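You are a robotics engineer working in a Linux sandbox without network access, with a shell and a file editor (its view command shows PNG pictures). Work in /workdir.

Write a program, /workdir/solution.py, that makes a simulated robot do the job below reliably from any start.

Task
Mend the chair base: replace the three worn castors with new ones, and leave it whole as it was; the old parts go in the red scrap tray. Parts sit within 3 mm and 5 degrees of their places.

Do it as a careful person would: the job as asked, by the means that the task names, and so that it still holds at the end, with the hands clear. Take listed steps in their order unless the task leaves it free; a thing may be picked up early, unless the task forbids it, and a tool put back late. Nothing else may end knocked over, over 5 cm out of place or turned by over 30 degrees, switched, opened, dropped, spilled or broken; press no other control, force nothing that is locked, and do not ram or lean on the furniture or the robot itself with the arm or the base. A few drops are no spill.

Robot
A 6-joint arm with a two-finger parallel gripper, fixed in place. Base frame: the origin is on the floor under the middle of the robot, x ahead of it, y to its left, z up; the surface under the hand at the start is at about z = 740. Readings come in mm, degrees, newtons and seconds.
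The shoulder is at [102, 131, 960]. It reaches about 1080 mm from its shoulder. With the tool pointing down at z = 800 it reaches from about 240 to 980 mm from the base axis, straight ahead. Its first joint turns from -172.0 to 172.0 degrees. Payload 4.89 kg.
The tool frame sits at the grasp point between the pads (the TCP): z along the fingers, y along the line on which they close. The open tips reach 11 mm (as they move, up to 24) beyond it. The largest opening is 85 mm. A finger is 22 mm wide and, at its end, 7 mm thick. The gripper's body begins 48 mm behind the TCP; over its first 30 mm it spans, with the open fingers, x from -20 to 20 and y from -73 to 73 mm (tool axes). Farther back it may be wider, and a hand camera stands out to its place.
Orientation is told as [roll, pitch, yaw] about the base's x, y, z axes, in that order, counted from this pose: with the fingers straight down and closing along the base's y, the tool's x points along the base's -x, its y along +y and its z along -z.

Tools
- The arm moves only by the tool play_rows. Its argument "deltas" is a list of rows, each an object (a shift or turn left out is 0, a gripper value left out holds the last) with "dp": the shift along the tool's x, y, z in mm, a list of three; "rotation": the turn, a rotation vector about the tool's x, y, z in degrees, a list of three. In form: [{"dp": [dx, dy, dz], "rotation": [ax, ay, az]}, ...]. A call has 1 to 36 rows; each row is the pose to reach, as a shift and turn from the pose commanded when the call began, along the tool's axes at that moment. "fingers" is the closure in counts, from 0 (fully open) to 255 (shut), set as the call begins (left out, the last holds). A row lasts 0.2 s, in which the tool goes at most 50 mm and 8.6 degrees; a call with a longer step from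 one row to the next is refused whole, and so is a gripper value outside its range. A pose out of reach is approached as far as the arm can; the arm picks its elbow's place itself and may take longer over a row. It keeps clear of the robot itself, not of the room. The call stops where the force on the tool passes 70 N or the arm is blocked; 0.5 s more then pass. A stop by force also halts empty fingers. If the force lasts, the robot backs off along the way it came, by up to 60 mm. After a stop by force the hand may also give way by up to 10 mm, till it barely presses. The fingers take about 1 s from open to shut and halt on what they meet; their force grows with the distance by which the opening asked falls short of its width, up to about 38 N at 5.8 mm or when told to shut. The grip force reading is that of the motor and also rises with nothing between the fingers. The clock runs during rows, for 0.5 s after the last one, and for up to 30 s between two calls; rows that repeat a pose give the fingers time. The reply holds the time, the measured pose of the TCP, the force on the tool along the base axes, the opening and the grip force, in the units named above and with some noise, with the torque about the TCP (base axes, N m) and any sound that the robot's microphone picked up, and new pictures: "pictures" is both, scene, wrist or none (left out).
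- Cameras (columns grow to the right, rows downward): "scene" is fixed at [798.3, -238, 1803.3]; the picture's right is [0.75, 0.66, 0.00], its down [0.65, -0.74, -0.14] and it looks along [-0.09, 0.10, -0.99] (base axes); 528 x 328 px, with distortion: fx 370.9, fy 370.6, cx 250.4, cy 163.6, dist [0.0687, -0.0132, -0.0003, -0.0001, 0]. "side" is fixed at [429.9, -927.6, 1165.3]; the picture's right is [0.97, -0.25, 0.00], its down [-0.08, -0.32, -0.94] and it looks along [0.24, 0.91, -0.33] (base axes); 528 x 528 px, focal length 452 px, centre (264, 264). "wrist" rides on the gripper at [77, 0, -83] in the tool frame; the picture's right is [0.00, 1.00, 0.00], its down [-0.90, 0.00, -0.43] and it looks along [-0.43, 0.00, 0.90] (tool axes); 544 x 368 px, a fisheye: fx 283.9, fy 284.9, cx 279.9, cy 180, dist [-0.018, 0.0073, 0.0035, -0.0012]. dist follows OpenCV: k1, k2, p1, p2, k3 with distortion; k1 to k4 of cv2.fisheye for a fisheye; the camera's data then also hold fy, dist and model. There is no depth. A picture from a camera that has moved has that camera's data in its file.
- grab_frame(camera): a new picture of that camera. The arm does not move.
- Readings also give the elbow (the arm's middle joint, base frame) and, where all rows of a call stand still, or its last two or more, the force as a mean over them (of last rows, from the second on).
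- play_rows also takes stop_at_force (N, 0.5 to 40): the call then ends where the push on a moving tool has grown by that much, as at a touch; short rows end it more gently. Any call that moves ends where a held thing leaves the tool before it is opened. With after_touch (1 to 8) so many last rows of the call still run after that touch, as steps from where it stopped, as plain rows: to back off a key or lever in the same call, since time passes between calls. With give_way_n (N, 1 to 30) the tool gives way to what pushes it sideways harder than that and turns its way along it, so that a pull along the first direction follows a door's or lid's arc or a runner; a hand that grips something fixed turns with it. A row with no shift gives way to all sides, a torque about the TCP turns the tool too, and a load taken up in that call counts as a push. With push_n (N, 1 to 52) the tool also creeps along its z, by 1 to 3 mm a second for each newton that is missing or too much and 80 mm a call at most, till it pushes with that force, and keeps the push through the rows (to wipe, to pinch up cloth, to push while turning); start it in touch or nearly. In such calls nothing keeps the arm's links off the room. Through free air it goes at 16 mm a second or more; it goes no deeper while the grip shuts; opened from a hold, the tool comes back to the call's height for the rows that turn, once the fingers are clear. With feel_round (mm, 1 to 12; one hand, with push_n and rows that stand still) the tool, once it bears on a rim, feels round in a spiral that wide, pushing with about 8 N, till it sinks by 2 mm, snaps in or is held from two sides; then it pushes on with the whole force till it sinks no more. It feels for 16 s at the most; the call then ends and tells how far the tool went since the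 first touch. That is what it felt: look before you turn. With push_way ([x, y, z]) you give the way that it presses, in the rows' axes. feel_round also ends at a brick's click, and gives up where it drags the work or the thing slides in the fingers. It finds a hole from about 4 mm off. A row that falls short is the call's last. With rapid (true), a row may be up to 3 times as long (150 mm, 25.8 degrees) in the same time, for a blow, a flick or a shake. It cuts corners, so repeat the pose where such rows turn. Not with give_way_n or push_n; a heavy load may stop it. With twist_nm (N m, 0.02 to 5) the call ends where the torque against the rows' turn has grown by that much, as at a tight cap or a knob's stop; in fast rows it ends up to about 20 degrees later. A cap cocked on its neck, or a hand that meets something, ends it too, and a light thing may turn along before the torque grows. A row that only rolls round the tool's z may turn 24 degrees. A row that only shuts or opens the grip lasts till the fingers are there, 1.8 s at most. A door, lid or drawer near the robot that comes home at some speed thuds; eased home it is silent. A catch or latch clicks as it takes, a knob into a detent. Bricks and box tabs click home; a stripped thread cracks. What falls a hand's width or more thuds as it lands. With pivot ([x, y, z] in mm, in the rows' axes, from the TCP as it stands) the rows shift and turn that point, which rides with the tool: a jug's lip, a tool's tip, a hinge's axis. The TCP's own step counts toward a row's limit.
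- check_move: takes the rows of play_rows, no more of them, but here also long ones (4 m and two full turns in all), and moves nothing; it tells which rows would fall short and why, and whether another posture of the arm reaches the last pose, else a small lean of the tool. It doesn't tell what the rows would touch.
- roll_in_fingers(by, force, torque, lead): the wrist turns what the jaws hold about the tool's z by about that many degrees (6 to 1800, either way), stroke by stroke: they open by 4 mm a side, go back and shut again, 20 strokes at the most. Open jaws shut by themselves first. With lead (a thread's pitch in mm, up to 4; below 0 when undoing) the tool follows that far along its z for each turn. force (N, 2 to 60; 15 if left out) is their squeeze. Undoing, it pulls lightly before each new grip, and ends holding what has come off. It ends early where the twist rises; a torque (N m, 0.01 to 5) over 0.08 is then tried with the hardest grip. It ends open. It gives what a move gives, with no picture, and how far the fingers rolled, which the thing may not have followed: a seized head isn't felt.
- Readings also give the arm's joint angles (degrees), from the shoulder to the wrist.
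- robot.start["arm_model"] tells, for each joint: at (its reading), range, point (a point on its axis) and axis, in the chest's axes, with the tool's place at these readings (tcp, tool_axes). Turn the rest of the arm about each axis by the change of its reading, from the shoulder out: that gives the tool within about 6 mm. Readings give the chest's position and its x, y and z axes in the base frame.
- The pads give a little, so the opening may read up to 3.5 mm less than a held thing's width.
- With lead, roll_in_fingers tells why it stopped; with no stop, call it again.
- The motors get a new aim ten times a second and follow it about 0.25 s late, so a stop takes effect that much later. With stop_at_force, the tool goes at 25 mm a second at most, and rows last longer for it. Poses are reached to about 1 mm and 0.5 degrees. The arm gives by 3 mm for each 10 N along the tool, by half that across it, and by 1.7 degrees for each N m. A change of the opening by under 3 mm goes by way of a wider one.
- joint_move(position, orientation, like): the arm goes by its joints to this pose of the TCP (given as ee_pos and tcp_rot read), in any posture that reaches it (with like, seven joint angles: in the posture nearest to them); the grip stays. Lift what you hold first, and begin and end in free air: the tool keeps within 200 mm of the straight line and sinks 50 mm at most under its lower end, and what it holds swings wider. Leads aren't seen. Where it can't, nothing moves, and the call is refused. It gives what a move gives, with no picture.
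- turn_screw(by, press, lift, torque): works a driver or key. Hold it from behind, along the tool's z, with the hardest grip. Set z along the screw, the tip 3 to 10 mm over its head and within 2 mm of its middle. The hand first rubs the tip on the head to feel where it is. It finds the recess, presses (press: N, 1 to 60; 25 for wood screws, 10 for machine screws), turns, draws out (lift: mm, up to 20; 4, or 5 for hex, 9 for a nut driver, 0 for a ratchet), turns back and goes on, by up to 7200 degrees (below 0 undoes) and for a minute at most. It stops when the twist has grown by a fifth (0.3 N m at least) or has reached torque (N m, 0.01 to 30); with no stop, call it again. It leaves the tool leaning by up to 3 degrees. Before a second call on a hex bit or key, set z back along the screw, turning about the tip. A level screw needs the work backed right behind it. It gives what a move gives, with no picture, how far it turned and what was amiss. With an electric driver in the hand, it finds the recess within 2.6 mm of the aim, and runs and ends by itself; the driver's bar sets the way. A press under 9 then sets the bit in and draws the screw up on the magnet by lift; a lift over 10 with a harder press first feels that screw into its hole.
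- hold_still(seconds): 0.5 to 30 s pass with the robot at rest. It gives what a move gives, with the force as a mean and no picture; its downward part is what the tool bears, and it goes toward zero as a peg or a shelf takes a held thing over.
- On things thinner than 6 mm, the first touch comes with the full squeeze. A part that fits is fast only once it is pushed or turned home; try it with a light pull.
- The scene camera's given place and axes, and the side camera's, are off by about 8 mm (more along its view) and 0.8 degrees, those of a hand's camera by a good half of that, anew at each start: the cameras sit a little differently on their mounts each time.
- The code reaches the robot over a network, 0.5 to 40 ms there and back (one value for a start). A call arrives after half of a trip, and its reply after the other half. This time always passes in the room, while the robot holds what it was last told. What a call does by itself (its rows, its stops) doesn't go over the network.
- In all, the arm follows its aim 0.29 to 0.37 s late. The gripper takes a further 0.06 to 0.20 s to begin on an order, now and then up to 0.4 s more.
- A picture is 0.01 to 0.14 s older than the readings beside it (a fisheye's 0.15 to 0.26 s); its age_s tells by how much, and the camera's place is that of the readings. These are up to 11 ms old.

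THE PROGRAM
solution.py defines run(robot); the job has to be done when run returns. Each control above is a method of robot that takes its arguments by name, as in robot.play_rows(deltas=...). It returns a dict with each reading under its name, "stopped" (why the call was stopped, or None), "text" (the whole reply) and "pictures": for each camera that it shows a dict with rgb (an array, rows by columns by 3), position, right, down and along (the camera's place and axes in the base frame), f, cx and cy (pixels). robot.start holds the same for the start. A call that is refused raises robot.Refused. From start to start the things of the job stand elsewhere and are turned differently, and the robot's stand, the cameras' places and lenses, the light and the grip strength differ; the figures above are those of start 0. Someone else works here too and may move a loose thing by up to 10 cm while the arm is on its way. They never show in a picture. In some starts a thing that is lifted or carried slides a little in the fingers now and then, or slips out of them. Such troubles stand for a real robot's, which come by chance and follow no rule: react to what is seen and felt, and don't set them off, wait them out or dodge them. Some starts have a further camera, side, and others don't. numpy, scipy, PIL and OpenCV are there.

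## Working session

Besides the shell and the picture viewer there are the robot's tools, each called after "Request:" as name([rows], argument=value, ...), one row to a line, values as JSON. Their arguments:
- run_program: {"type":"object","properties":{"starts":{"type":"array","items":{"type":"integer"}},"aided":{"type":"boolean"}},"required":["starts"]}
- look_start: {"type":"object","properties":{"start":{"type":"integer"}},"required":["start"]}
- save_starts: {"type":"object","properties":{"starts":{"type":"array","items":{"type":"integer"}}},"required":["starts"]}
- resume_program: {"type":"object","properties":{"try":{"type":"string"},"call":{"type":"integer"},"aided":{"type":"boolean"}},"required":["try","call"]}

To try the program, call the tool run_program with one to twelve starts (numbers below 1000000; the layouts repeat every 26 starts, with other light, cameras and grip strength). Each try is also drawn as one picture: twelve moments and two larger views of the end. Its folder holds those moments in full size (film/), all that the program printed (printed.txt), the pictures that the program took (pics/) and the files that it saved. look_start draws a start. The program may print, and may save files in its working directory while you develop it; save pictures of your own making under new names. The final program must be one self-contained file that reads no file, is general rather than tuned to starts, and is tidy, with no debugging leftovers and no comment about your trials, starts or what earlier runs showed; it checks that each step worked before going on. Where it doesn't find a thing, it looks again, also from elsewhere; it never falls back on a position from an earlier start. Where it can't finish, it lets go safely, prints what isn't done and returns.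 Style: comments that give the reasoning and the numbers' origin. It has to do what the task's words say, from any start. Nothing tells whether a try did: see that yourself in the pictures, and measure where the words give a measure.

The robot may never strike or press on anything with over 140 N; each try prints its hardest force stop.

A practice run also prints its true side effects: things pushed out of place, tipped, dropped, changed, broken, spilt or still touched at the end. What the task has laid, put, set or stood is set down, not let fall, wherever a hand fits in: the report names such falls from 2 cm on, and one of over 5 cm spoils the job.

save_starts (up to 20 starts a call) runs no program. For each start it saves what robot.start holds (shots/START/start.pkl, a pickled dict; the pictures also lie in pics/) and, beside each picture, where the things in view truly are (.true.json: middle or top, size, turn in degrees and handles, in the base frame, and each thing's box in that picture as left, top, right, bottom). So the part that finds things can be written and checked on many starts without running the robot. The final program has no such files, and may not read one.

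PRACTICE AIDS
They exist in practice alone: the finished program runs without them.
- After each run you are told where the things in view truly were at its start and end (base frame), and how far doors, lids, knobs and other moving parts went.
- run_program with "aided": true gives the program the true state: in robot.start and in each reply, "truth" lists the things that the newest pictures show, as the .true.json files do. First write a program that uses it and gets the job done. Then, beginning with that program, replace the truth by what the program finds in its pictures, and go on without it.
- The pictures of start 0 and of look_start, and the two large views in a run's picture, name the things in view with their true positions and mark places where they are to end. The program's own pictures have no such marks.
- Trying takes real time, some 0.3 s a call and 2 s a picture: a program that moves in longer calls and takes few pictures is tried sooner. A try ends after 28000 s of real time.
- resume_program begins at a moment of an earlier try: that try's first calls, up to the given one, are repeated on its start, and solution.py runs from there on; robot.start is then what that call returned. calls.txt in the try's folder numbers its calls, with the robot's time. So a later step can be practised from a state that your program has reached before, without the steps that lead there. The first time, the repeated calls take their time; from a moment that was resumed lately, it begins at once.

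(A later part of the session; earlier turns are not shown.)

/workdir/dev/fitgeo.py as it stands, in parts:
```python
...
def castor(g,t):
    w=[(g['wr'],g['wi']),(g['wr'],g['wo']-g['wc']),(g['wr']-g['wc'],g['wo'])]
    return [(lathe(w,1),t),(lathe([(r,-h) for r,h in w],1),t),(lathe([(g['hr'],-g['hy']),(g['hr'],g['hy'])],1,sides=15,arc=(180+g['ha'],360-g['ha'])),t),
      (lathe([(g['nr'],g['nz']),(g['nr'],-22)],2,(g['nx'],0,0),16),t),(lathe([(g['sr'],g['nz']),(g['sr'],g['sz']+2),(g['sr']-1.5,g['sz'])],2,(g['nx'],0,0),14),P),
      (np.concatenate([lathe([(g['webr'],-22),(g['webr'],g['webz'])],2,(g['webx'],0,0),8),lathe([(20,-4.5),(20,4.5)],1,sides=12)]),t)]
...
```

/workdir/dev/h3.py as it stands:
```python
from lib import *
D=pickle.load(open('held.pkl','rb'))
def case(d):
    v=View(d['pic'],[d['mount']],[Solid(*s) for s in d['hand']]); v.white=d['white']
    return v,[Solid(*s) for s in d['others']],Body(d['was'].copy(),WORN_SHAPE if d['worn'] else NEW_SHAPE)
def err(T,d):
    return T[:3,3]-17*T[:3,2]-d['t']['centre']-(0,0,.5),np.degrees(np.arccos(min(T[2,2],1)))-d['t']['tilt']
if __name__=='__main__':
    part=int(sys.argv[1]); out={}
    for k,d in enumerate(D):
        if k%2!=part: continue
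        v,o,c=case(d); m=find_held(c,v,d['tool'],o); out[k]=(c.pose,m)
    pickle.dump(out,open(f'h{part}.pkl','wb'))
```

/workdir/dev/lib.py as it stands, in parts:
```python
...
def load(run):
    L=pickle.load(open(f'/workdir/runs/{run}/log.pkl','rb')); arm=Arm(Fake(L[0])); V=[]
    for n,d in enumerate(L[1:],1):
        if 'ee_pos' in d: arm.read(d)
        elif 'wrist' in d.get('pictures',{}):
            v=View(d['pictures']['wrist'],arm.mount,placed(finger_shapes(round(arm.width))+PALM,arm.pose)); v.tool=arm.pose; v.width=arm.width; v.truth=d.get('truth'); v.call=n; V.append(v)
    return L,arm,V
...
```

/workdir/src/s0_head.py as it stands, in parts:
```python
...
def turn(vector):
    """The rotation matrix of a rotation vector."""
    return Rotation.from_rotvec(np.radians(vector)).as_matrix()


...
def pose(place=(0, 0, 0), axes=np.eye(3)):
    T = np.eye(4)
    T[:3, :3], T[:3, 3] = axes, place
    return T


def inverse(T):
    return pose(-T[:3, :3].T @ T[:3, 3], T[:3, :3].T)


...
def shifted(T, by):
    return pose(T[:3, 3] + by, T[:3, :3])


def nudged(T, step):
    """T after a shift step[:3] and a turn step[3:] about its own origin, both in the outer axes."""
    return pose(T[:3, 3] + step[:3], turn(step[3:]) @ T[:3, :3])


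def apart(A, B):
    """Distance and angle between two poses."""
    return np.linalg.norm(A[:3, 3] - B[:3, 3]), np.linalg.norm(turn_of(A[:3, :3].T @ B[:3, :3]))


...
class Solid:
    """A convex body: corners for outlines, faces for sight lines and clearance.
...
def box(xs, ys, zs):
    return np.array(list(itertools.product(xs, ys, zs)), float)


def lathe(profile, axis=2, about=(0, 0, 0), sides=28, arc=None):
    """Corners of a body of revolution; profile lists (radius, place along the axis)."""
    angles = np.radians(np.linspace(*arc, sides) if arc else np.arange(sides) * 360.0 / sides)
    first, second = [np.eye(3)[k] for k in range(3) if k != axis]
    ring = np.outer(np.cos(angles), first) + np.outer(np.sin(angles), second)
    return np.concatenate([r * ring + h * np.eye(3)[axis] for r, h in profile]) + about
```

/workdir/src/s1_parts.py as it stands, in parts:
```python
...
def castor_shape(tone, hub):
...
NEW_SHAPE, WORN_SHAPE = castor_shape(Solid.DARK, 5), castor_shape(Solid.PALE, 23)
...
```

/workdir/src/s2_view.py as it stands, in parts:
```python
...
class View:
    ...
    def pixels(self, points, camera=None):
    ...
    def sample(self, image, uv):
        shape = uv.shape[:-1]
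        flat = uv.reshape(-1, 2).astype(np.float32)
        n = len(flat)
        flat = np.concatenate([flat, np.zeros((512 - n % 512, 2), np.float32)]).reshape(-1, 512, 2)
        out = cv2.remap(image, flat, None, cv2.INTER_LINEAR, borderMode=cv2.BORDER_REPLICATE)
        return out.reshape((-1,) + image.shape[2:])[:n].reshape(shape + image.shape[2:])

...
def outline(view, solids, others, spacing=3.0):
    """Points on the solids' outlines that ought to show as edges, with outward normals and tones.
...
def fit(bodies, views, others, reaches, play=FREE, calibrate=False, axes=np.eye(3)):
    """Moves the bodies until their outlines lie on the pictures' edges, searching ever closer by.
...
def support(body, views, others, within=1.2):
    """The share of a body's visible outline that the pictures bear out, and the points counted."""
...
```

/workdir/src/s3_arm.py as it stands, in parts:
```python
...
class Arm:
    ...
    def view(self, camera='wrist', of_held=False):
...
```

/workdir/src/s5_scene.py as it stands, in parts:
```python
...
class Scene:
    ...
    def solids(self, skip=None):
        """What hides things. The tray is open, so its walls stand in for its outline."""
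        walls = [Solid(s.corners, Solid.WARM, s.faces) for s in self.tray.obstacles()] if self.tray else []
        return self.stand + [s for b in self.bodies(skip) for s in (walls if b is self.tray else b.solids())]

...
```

View /workdir/dev/a.png

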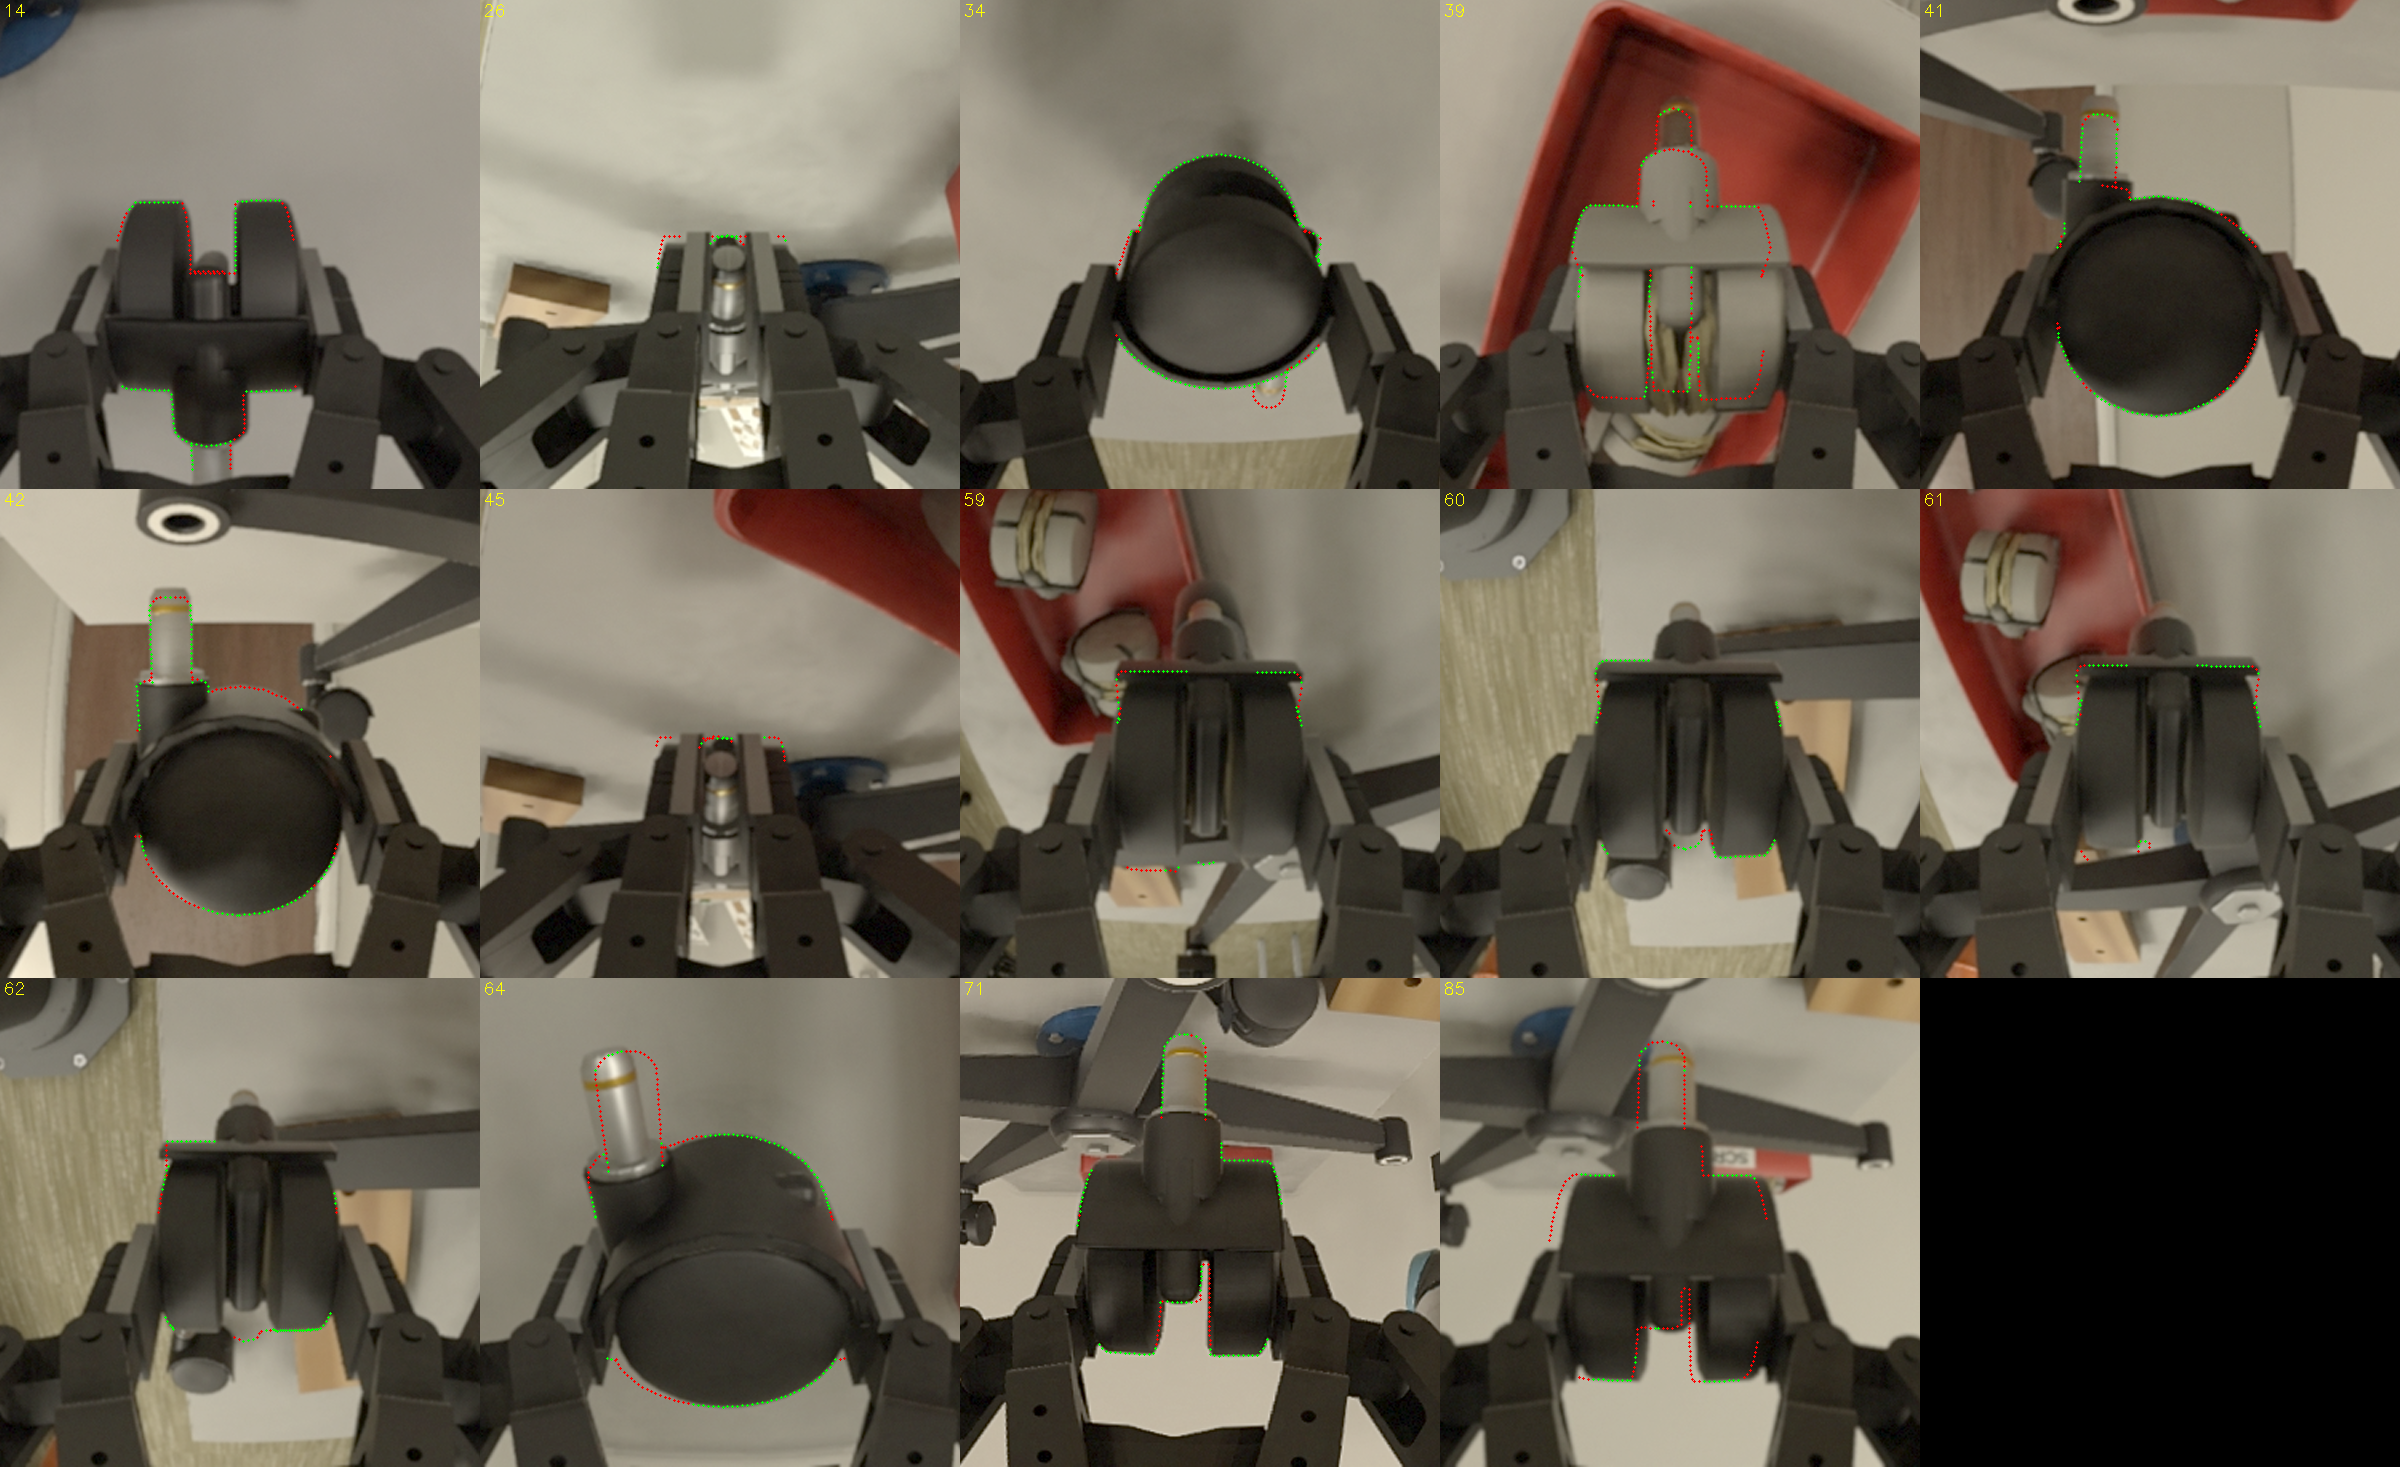

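```bash
cd /workdir/dev; export OMP_NUM_THREADS=1 OPENBLAS_NUM_THREADS=1; cat > h5.py <<'E'
from h3 import *
def fine(tone,hub):
    s=castor_shape(tone,hub); a=np.linspace(184.7,355.3,5)
    hood=[Solid(lathe([(29.4,-22.8),(29.4,22.8),(27,-22.8),(27,22.8)],axis=1,sides=4,arc=(a[k],a[k+1])),tone) for k in range(4)]
    return s[:2]+hood+s[3:]
FN,FW=fine(Solid.DARK,5),fine(Solid.PALE,23)
def centred(d):
    # across faces or hood lips: closing axis aligned, centred
    H=inverse(d['tool'])@d['was']; R=H[:3,:3]; k=np.argmax(abs(R[1]))
    if abs(R[1,k])>0.99 and abs(d['width']-(60,46,0)[k])<2.5:
        a=R[:,k]*np.sign(R[1,k]); H=pose(H[:3,3]*(1,0,1),turn(np.degrees(np.cross(a,Y)))@R)
    return d['tool']@H
def find_held2(castor, view, tool, others, yplay=1.0, base=0.25, pen=(0.004,0.007)):
    was, axes = castor.pose, tool[:3, :3]
    slides = box(np.arange(-16, 16.1, 1), [-.8,0,.8], np.arange(-16, 16.1, 1.6)) @ axes.T
    soft = cv2.GaussianBlur(view.channels, (0, 0), 1.0) / view.level
    slopes = np.dstack(np.gradient(soft, axis=(1, 0)))
    tries = []
    for swivel in range(-28, 29, 4):
        castor.pose = nudged(was, np.r_[0, 0, 0, swivel * axes[:, 1]])
        p, normal, tone = outline(view, castor.solids(), others, 5.0)
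        if len(p) > 20:
            slope = view.sample(slopes, view.pixels(p + slides[:, None]))
            across = slope[..., :2] * normal[:, :1] + slope[..., 2:] * normal[:, 1:]
            across = np.where(tone == Solid.DARK, across[..., 0], abs(across[..., 1]))
            score = (np.tanh(across / 0.04)-0.15).sum(1)
            tries.append((score.max(), shifted(castor.pose, slides[score.argmax()])))
    found = []
    for T in [was] + [T for _, T in sorted(tries, key=lambda pair: -pair[0])[:6]]:
        castor.pose = T
        fit([castor], [view], others, (3, 2, 2), np.array([5,yplay,5,.3,8,.3]), axes=axes)
        sh,n=support(castor, [view], others)
        found.append((sh,n,castor.pose))
    return found
if __name__=='__main__':
    part=int(sys.argv[1]); out={}
    for k,d in enumerate(D):
        if k%2!=part or d['worn']: continue
        out[k]={}
        for name,shape,oth in (('coarse',NEW_SHAPE,1),('fine',FN,1),('fine-noothers',FN,0)):
            v,o,c=case(d); c.shape=shape; c.pose=centred(d); out[k][name]=find_held2(c,v,d['tool'],o if oth else [])
    pickle.dump(out,open(f'h{part}.pkl','wb'))
E
cat > h6.py <<'E'
from h5 import *
R={**pickle.load(open('h0.pkl','rb')),**pickle.load(open('h1.pkl','rb'))}
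def bad(T,d):
    e,a=err(T,d); return np.linalg.norm(e)>2.8 or abs(a)>3
for name in next(iter(R.values())):
  print(name,'oracle bad',[k for k in sorted(R) if all(bad(f[2],D[k]) for f in R[k][name])])
  for lab,sc in (('share',lambda s,n:s),('sum.2',lambda s,n:(s-.2)*n/110),('sum.35',lambda s,n:(s-.35)*n/110)):
    for pen in ((.004,.007),(.002,.003)):
        B=[];E=[]
        for k in sorted(R):
            d=D[k]; was=centred(d); T=max(R[k][name],key=lambda f:sc(f[0],f[1])-np.dot(apart(f[2],was),pen))[2]
            if bad(T,d): B.append(k)
            e,a=err(T,d); E.append((np.linalg.norm(e),abs(a)))
        print('  ',lab,pen,B,np.percentile(E,[50,90],axis=0).T.ravel().round(1))
E
python h5.py 0 & python h5.py 1; wait; python h6.py
```

```text
coarse oracle bad [26, 42, 45, 59, 64]
   share (0.004, 0.007) [26, 42, 45, 59, 60, 61, 62, 63, 64, 71, 85] [1.  3.3 1.2 4.3]
   share (0.002, 0.003) [15, 26, 42, 45, 59, 60, 61, 62, 64, 71, 85] [1.  2.9 1.2 4.6]
   sum.2 (0.004, 0.007) [26, 42, 45, 59, 60, 61, 63, 64, 71, 85] [1.  2.6 1.1 2.3]
   sum.2 (0.002, 0.003) [15, 26, 42, 45, 59, 60, 61, 62, 63, 64, 71, 85] [1.1 2.6 1.2 4.9]
   sum.35 (0.004, 0.007) [26, 42, 45, 59, 60, 61, 63, 64, 71, 85] [1.  2.7 1.1 2.3]
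   sum.35 (0.002, 0.003) [15, 26, 42, 45, 59, 60, 61, 62, 63, 64, 71, 85] [1.1 3.3 1.2 4.9]
fine oracle bad [26, 64, 85]
   share (0.004, 0.007) [26, 59, 60, 61, 63, 64, 85] [1.  2.1 1.1 2.2]
   share (0.002, 0.003) [26, 45, 59, 60, 61, 62, 63, 64, 71, 85] [1.1 2.3 1.2 4.6]
   sum.2 (0.004, 0.007) [26, 59, 60, 61, 62, 63, 64, 71, 85] [1.1 2.2 1.2 3.9]
   sum.2 (0.002, 0.003) [26, 45, 59, 60, 61, 62, 63, 64, 71, 85] [1.2 2.6 1.2 5.1]
   sum.35 (0.004, 0.007) [26, 59, 60, 61, 62, 63, 64, 71, 85] [1.1 2.2 1.2 4.5]
   sum.35 (0.002, 0.003) [26, 45, 59, 60, 61, 62, 63, 64, 71, 85] [1.1 2.2 1.2 4.6]
fine-noothers oracle bad [45, 59, 60, 64]
   share (0.004, 0.007) [26, 45, 58, 59, 60, 61, 62, 63, 64] [1.  3.4 1.3 4. ]
   share (0.002, 0.003) [26, 45, 58, 59, 60, 61, 62, 63, 64] [1.  2.9 1.2 4. ]
   sum.2 (0.004, 0.007) [26, 45, 58, 59, 60, 61, 62, 63, 64] [1.  2.9 1.2 3.4]
   sum.2 (0.002, 0.003) [26, 45, 58, 59, 60, 61, 62, 63, 64] [1.1 3.4 1.3 4.4]
   sum.35 (0.004, 0.007) [26, 45, 58, 59, 60, 61, 62, 63, 64] [1.  2.9 1.3 3.4]
   sum.35 (0.002, 0.003) [26, 45, 58, 59, 60, 61, 62, 63, 64] [1.  2.9 1.3 4. ]
```

```bash
cd /workdir; ls; ls src dev; wc -l src/*; cat src/s0_head.py src/s1_parts.py
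```

```text
dev
pics
runs
shots
solution.py
src
src_bak1
src_bak2
start0
trace.txt
dev:
a.png
a5.png
a9.png
b.png
base.py
build.sh
cal0.npy
cal0.py
ed.py
fitgeo.py
fitgeo2.py
geo.pkl
geo0.py
geo2.pkl
gt.pkl
h0.pkl
h1.pkl
h1.py
h2.py
h3.py
h4.py
h5.py
h6.py
held.pkl
l0
l1
lib.py
m_scene0.png
m_scene1.png
m_side0.png
m_wrist0.png
mont.py
o1.py
o2.py
o3.py
o4.py
o5.py
o6.py
o7.py
p1.py
p2.py
p3.py
p4.py
p5.py
q1.py
q2.py
q3.py
rec.py
rect.py
sheet.py
t_collect.py
t_drop.py
t_survey.py
top.py
tr.sh
tt.py
w1.py
w10.py
w2.py
w3.py
w4.py
w5.py
w6.py
w7.py
w8.py
w9.py
wrap.py

src:
s0_head.py
s1_parts.py
s2_view.py
s3_arm.py
s4_find.py
s5_scene.py
s6_plan.py
s7_job.py
   143 src/s0_head.py
   130 src/s1_parts.py
   234 src/s2_view.py
   244 src/s3_arm.py
   350 src/s4_find.py
   379 src/s5_scene.py
   399 src/s6_plan.py
   271 src/s7_job.py
  2150 total
import collections
import contextlib
import functools
import itertools

import cv2
import numpy as np
from scipy.spatial import ConvexHull
from scipy.spatial.distance import cdist
from scipy.spatial.transform import Rotation

X, Y, Z = np.eye(3)


# ---------------------------------------------------------------- poses
# A pose is a 4 x 4 matrix; lengths are mm and angles degrees throughout.

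def unit(v):
    v = np.asarray(v, float)
    return v / (np.linalg.norm(v, axis=-1, keepdims=True) + 1e-12)


def turn(vector):
    """The rotation matrix of a rotation vector."""
    return Rotation.from_rotvec(np.radians(vector)).as_matrix()


def turn_of(matrix):
    """The rotation vector of a rotation matrix."""
    return np.degrees(Rotation.from_matrix(matrix).as_rotvec())


def pose(place=(0, 0, 0), axes=np.eye(3)):
    T = np.eye(4)
    T[:3, :3], T[:3, 3] = axes, place
    return T


def inverse(T):
    return pose(-T[:3, :3].T @ T[:3, 3], T[:3, :3].T)


def apply(T, points):
    return np.asarray(points, float) @ T[:3, :3].T + T[:3, 3]


def shifted(T, by):
    return pose(T[:3, 3] + by, T[:3, :3])


def nudged(T, step):
    """T after a shift step[:3] and a turn step[3:] about its own origin, both in the outer axes."""
    return pose(T[:3, 3] + step[:3], turn(step[3:]) @ T[:3, :3])


def apart(A, B):
    """Distance and angle between two poses."""
    return np.linalg.norm(A[:3, 3] - B[:3, 3]), np.linalg.norm(turn_of(A[:3, :3].T @ B[:3, :3]))


def between(A, B, share):
    return pose(A[:3, 3] + share * (B[:3, 3] - A[:3, 3]), A[:3, :3] @ turn(share * turn_of(A[:3, :3].T @ B[:3, :3])))


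def heading(angle):
    return np.array([np.cos(np.radians(angle)), np.sin(np.radians(angle)), 0.0 * angle])


def bearing(v):
    return np.degrees(np.arctan2(v[1], v[0]))


def best_of(pairs):
    """The pair whose first item, its score, is highest."""
    return max(pairs, key=lambda pair: pair[0])


# ---------------------------------------------------------------- solids

class Solid:
    """A convex body: corners for outlines, faces for sight lines and clearance.

    tone tells how its outline shows: DARK (black plastic) gets brighter outwards, WARM (red or
    wood) gets bluer outwards, PALE may go either way; None only hides things or is in the way.
    """
    DARK, PALE, WARM = 1, 2, 3

    def __init__(self, corners, tone=None, faces=None):
        self.corners, self.tone = np.asarray(corners, float), tone
        if faces is None:
            faces = ConvexHull(self.corners).equations
            faces = faces[np.unique(faces.round(3) + 0.0, axis=0, return_index=True)[1]]
        self.faces = faces
        self.low, self.high = self.corners.min(0), self.corners.max(0)
        self.middle = (self.low + self.high) / 2
        self.radius = np.linalg.norm(self.corners - self.middle, axis=1).max()

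    def at(self, T):
        normals = self.faces[:, :3] @ T[:3, :3].T
        return Solid(apply(T, self.corners), self.tone,
                     np.column_stack([normals, self.faces[:, 3] - normals @ T[:3, 3]]))

    def distance(self, points):
        """Never more than the true distance; below zero inside."""
        return (points @ self.faces[:, :3].T + self.faces[:, 3]).max(-1)

    def entry(self, eye, rays):
        """How far each unit ray from eye runs before it enters; inf where it passes by."""
        out = np.full(len(rays), np.inf)
        to = self.middle - eye
        along = rays @ to
        near = np.flatnonzero((to @ to - along ** 2 < self.radius ** 2) & (along > -self.radius))
        if len(near):
            slope = rays[near] @ self.faces[:, :3].T
            slope[slope == 0] = 1e-12
            t = -(self.faces[:, :3] @ eye + self.faces[:, 3]) / slope
            enter = np.where(slope < 0, t, -np.inf).max(1)
            leave = np.where(slope > 0, t, np.inf).min(1)
            out[near] = np.where((enter < leave) & (leave > 0), enter, np.inf)
        return out


def placed(solids, T):
    return [s.at(T) for s in solids]


def first_hit(solids, eye, rays):
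    out = np.full(len(rays), np.inf)
    for s in solids:
        out = np.minimum(out, s.entry(eye, rays))
    return out


def box(xs, ys, zs):
    return np.array(list(itertools.product(xs, ys, zs)), float)


def lathe(profile, axis=2, about=(0, 0, 0), sides=28, arc=None):
    """Corners of a body of revolution; profile lists (radius, place along the axis)."""
    angles = np.radians(np.linspace(*arc, sides) if arc else np.arange(sides) * 360.0 / sides)
    first, second = [np.eye(3)[k] for k in range(3) if k != axis]
    ring = np.outer(np.cos(angles), first) + np.outer(np.sin(angles), second)
    return np.concatenate([r * ring + h * np.eye(3)[axis] for r, h in profile]) + about


# ---------------------------------------------------------------- the parts
# Dimensions come from fitting these shapes to calibrated close-up pictures.

TABLE = 740.0           # the task's rough height of the surface; the survey measures it
STEM_X = 18.0           # a castor's frame: origin mid-axle, y along the axle, stem towards -z
STEM_TIP = np.array([STEM_X, 0, -58.0])
CASTOR_WIDTH = 46.0     # across the wheels' faces
STEM_DEPTH = 21.5       # how far the stem goes into its socket
LEG_LENGTH = 240.0      # hub to socket
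SOCKET_TOP = 102.5      # over the table
SEATED = 139.5          # a seated castor's axle over the table
TRAY = np.array([139.0, 64.0, 50.0])     # half length, half width, height
TRAY_FLOOR = 4.0
RACK = np.array([128.0, 45.0, 28.0])
# A castor with a level axle rests at these tilts from stem-down, with its axle this high.
RESTS = {42.3: 34.5, 71.0: 29.4, 117.0: 25.3, 146.0: 25.0}


def castor_shape(tone, hub):
    wheel = [(24.8, 7.9), (24.8, 20.2), (23.3, 21.5), (16.0, 23.2)]
    web = np.concatenate([lathe([(4.8, -22), (4.8, 6)], about=(23.7, 0, 0), sides=8),
                          lathe([(hub, -4.5), (hub, 4.5)], axis=1, sides=12)])
    return [Solid(lathe(wheel, axis=1, sides=24), tone),
            Solid(lathe([(r, -y) for r, y in wheel], axis=1, sides=24), tone),
            Solid(lathe([(29.4, -22.8), (29.4, 22.8)], axis=1, sides=13, arc=(184.7, 355.3)), tone),
            Solid(web, tone),
            Solid(lathe([(9.6, -35), (9.6, -22)], about=(STEM_X, 0, 0), sides=14), tone),
            Solid(lathe([(5.4, -35), (5.4, -56), (3.9, -58)], about=(STEM_X, 0, 0), sides=12), Solid.PALE)]


# A worn castor is grey, and tangled thread fills the gap between its wheels.
NEW_SHAPE, WORN_SHAPE = castor_shape(Solid.DARK, 5), castor_shape(Solid.PALE, 23)
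# A castor as an obstacle: wheels with hood, neck, stem.
CASTOR_BULK = [Solid(np.concatenate([lathe([(25.5, -23), (25.5, 23)], axis=1, sides=14),
                                     lathe([(30, -23), (30, 23)], axis=1, sides=8, arc=(184, 356))])),
               Solid(lathe([(10, -36), (10, -12)], about=(STEM_X, 0, 0), sides=8)),
               Solid(lathe([(6, -36), (6, -58)], about=(STEM_X, 0, 0), sides=6))]


def base_shape():
    leg = np.concatenate([box([30], [-21.7, 21.7], [31.3, 73.8]), box([230], [-12.4, 12.4], [76.6, 94.0])])
    boss = lathe([(15.8, 71.6), (15.8, SOCKET_TOP - 0.3)], about=(LEG_LENGTH, 0, 0), sides=18)
    star = [Solid(c, Solid.DARK).at(pose(axes=turn(72 * k * Z))) for k in range(5) for c in (leg, boss)]
    return star + [Solid(lathe([(39, 0), (39, 92), (30, 102)], sides=12)),
                   Solid(lathe([(62, 0), (62, 13)], sides=16))]


def block(half_length, half_width, height, tone=None):
    return Solid(box([-half_length, half_length], [-half_width, half_width], [0, height]), tone)


BASE_SHAPE = base_shape()
RACK_SHAPE = [block(*RACK, Solid.WARM)]
TRAY_SHAPE = [Solid(np.concatenate([lathe([(8, 0), (10, TRAY[2])], sides=8, about=corner) for corner in
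                                    box([10 - TRAY[0], TRAY[0] - 10], [10 - TRAY[1], TRAY[1] - 10], [0])]),
                    Solid.WARM)]
TRAY_BULK = ([block(TRAY[0], TRAY[1], TRAY_FLOOR)]
             + [block(2.5, TRAY[1], TRAY[2]).at(pose(s * (TRAY[0] - 1) * X)) for s in (1, -1)]
             + [block(TRAY[0], 2.5, TRAY[2]).at(pose(s * (TRAY[1] - 1) * Y)) for s in (1, -1)])
# The robot's own dark plate, mast and foot, from the point where its first two axes meet.
STAND = [Solid(box([-190, 125], [-235, 140], [-230, -160])),
         Solid(lathe([(40, -160), (40, 900)], about=(-135, -172, 0), sides=10)),
         Solid(lathe([(85, -160), (85, 70)], sides=12))]


# ---------------------------------------------------------------- the hand

OPEN = 85.0


@functools.lru_cache(maxsize=None)
def finger_shapes(width):
    """The two fingers at an opening, in the tool frame. Each rides on a 57.5 mm parallelogram."""
    half = width / 2
    swing = np.arcsin((half - 5.7) / 57.5)
    joint = np.array([half + 7.5, 57.5 * np.cos(swing) - 77.5])
    crank = 0.575 - swing
    elbow = np.array([30.6 + 31.7 * np.cos(crank), -83.5 + 31.7 * np.sin(crank)])
    knuckle = joint + (18, -6.5)

    def link(ends, half_x, radius):
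        return np.concatenate([lathe([(radius, -half_x), (radius, half_x)], axis=0, sides=8, about=(0, *e))
                               for e in ends])

    one = [box([-11, 11], [half, half + 7.5], [joint[1] + 7, joint[1] + 44.5]),
           box([-8, 8], [half + 4, half + 13], [joint[1], joint[1] + 38]),
           link([joint, (13.2, -77.5)], 19.5, 6.2),
           link([joint, knuckle, elbow, (30.6, -83.5)], 14.5, 6.5)]
    return [Solid(c * (1, side, 1)) for side in (1, -1) for c in one]


PALM = [Solid(np.concatenate([box([-19, 19], [-20, 20], [-63]), box([-19, 19], [-43, 43], [-80, -100])])),
        Solid(box([-57, -36], [-15, 15], [-120, -76]))]
CAMERA_CUBE = Solid(box([-14, 14], [-14, 14], [-14, 14])).at(pose((83, 0, -95.5), turn(-25.5 * Y)))


def skin(solids, gap):
    """Points over the solids' surfaces, about gap apart, corners first."""
    out = []
    for s in solids:
        triangles = s.corners[ConvexHull(s.corners).simplices]
        shares = np.array([(a, b, 12 - a - b) for a in range(13) for b in range(13 - a)]) / 12
        points = np.concatenate([s.corners, (shares @ triangles).reshape(-1, 3)])
        while len(points):
            out.append(points[0])
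            points = points[np.linalg.norm(points - points[0], axis=1) > gap]
    return np.array(out)


def balls(points, radius):
    return np.column_stack([points, np.full(len(points), float(radius))])


@functools.lru_cache(maxsize=None)
def hand_balls(width):
    """The hand as balls (x, y, z, radius) in the tool frame: fine at the tips, coarse further back."""
    fingers = finger_shapes(width)
    body = [(0, 0, z) for z in range(-120, -290, -20)]
    # The task gives the body's front as 48 mm behind the TCP, nearer than it looks.
    front = box(np.arange(-18, 19, 9), np.arange(-18, 19, 9), [-50])
    return np.concatenate([balls(skin(fingers[0::4] + fingers[1::4], 7), 0),
                           balls(skin(fingers[2::4] + fingers[3::4], 11), 1.5),
                           balls(skin(PALM + [CAMERA_CUBE], 13), 2), balls(front, 4),
                           balls(body, 41), balls([(45, 0, -116), (60, 0, -108)], 10),
                           balls(lathe([(26, -98)], sides=8), 14)])


CASTOR_SKIN = skin(NEW_SHAPE[:3] + NEW_SHAPE[4:], 7)
```

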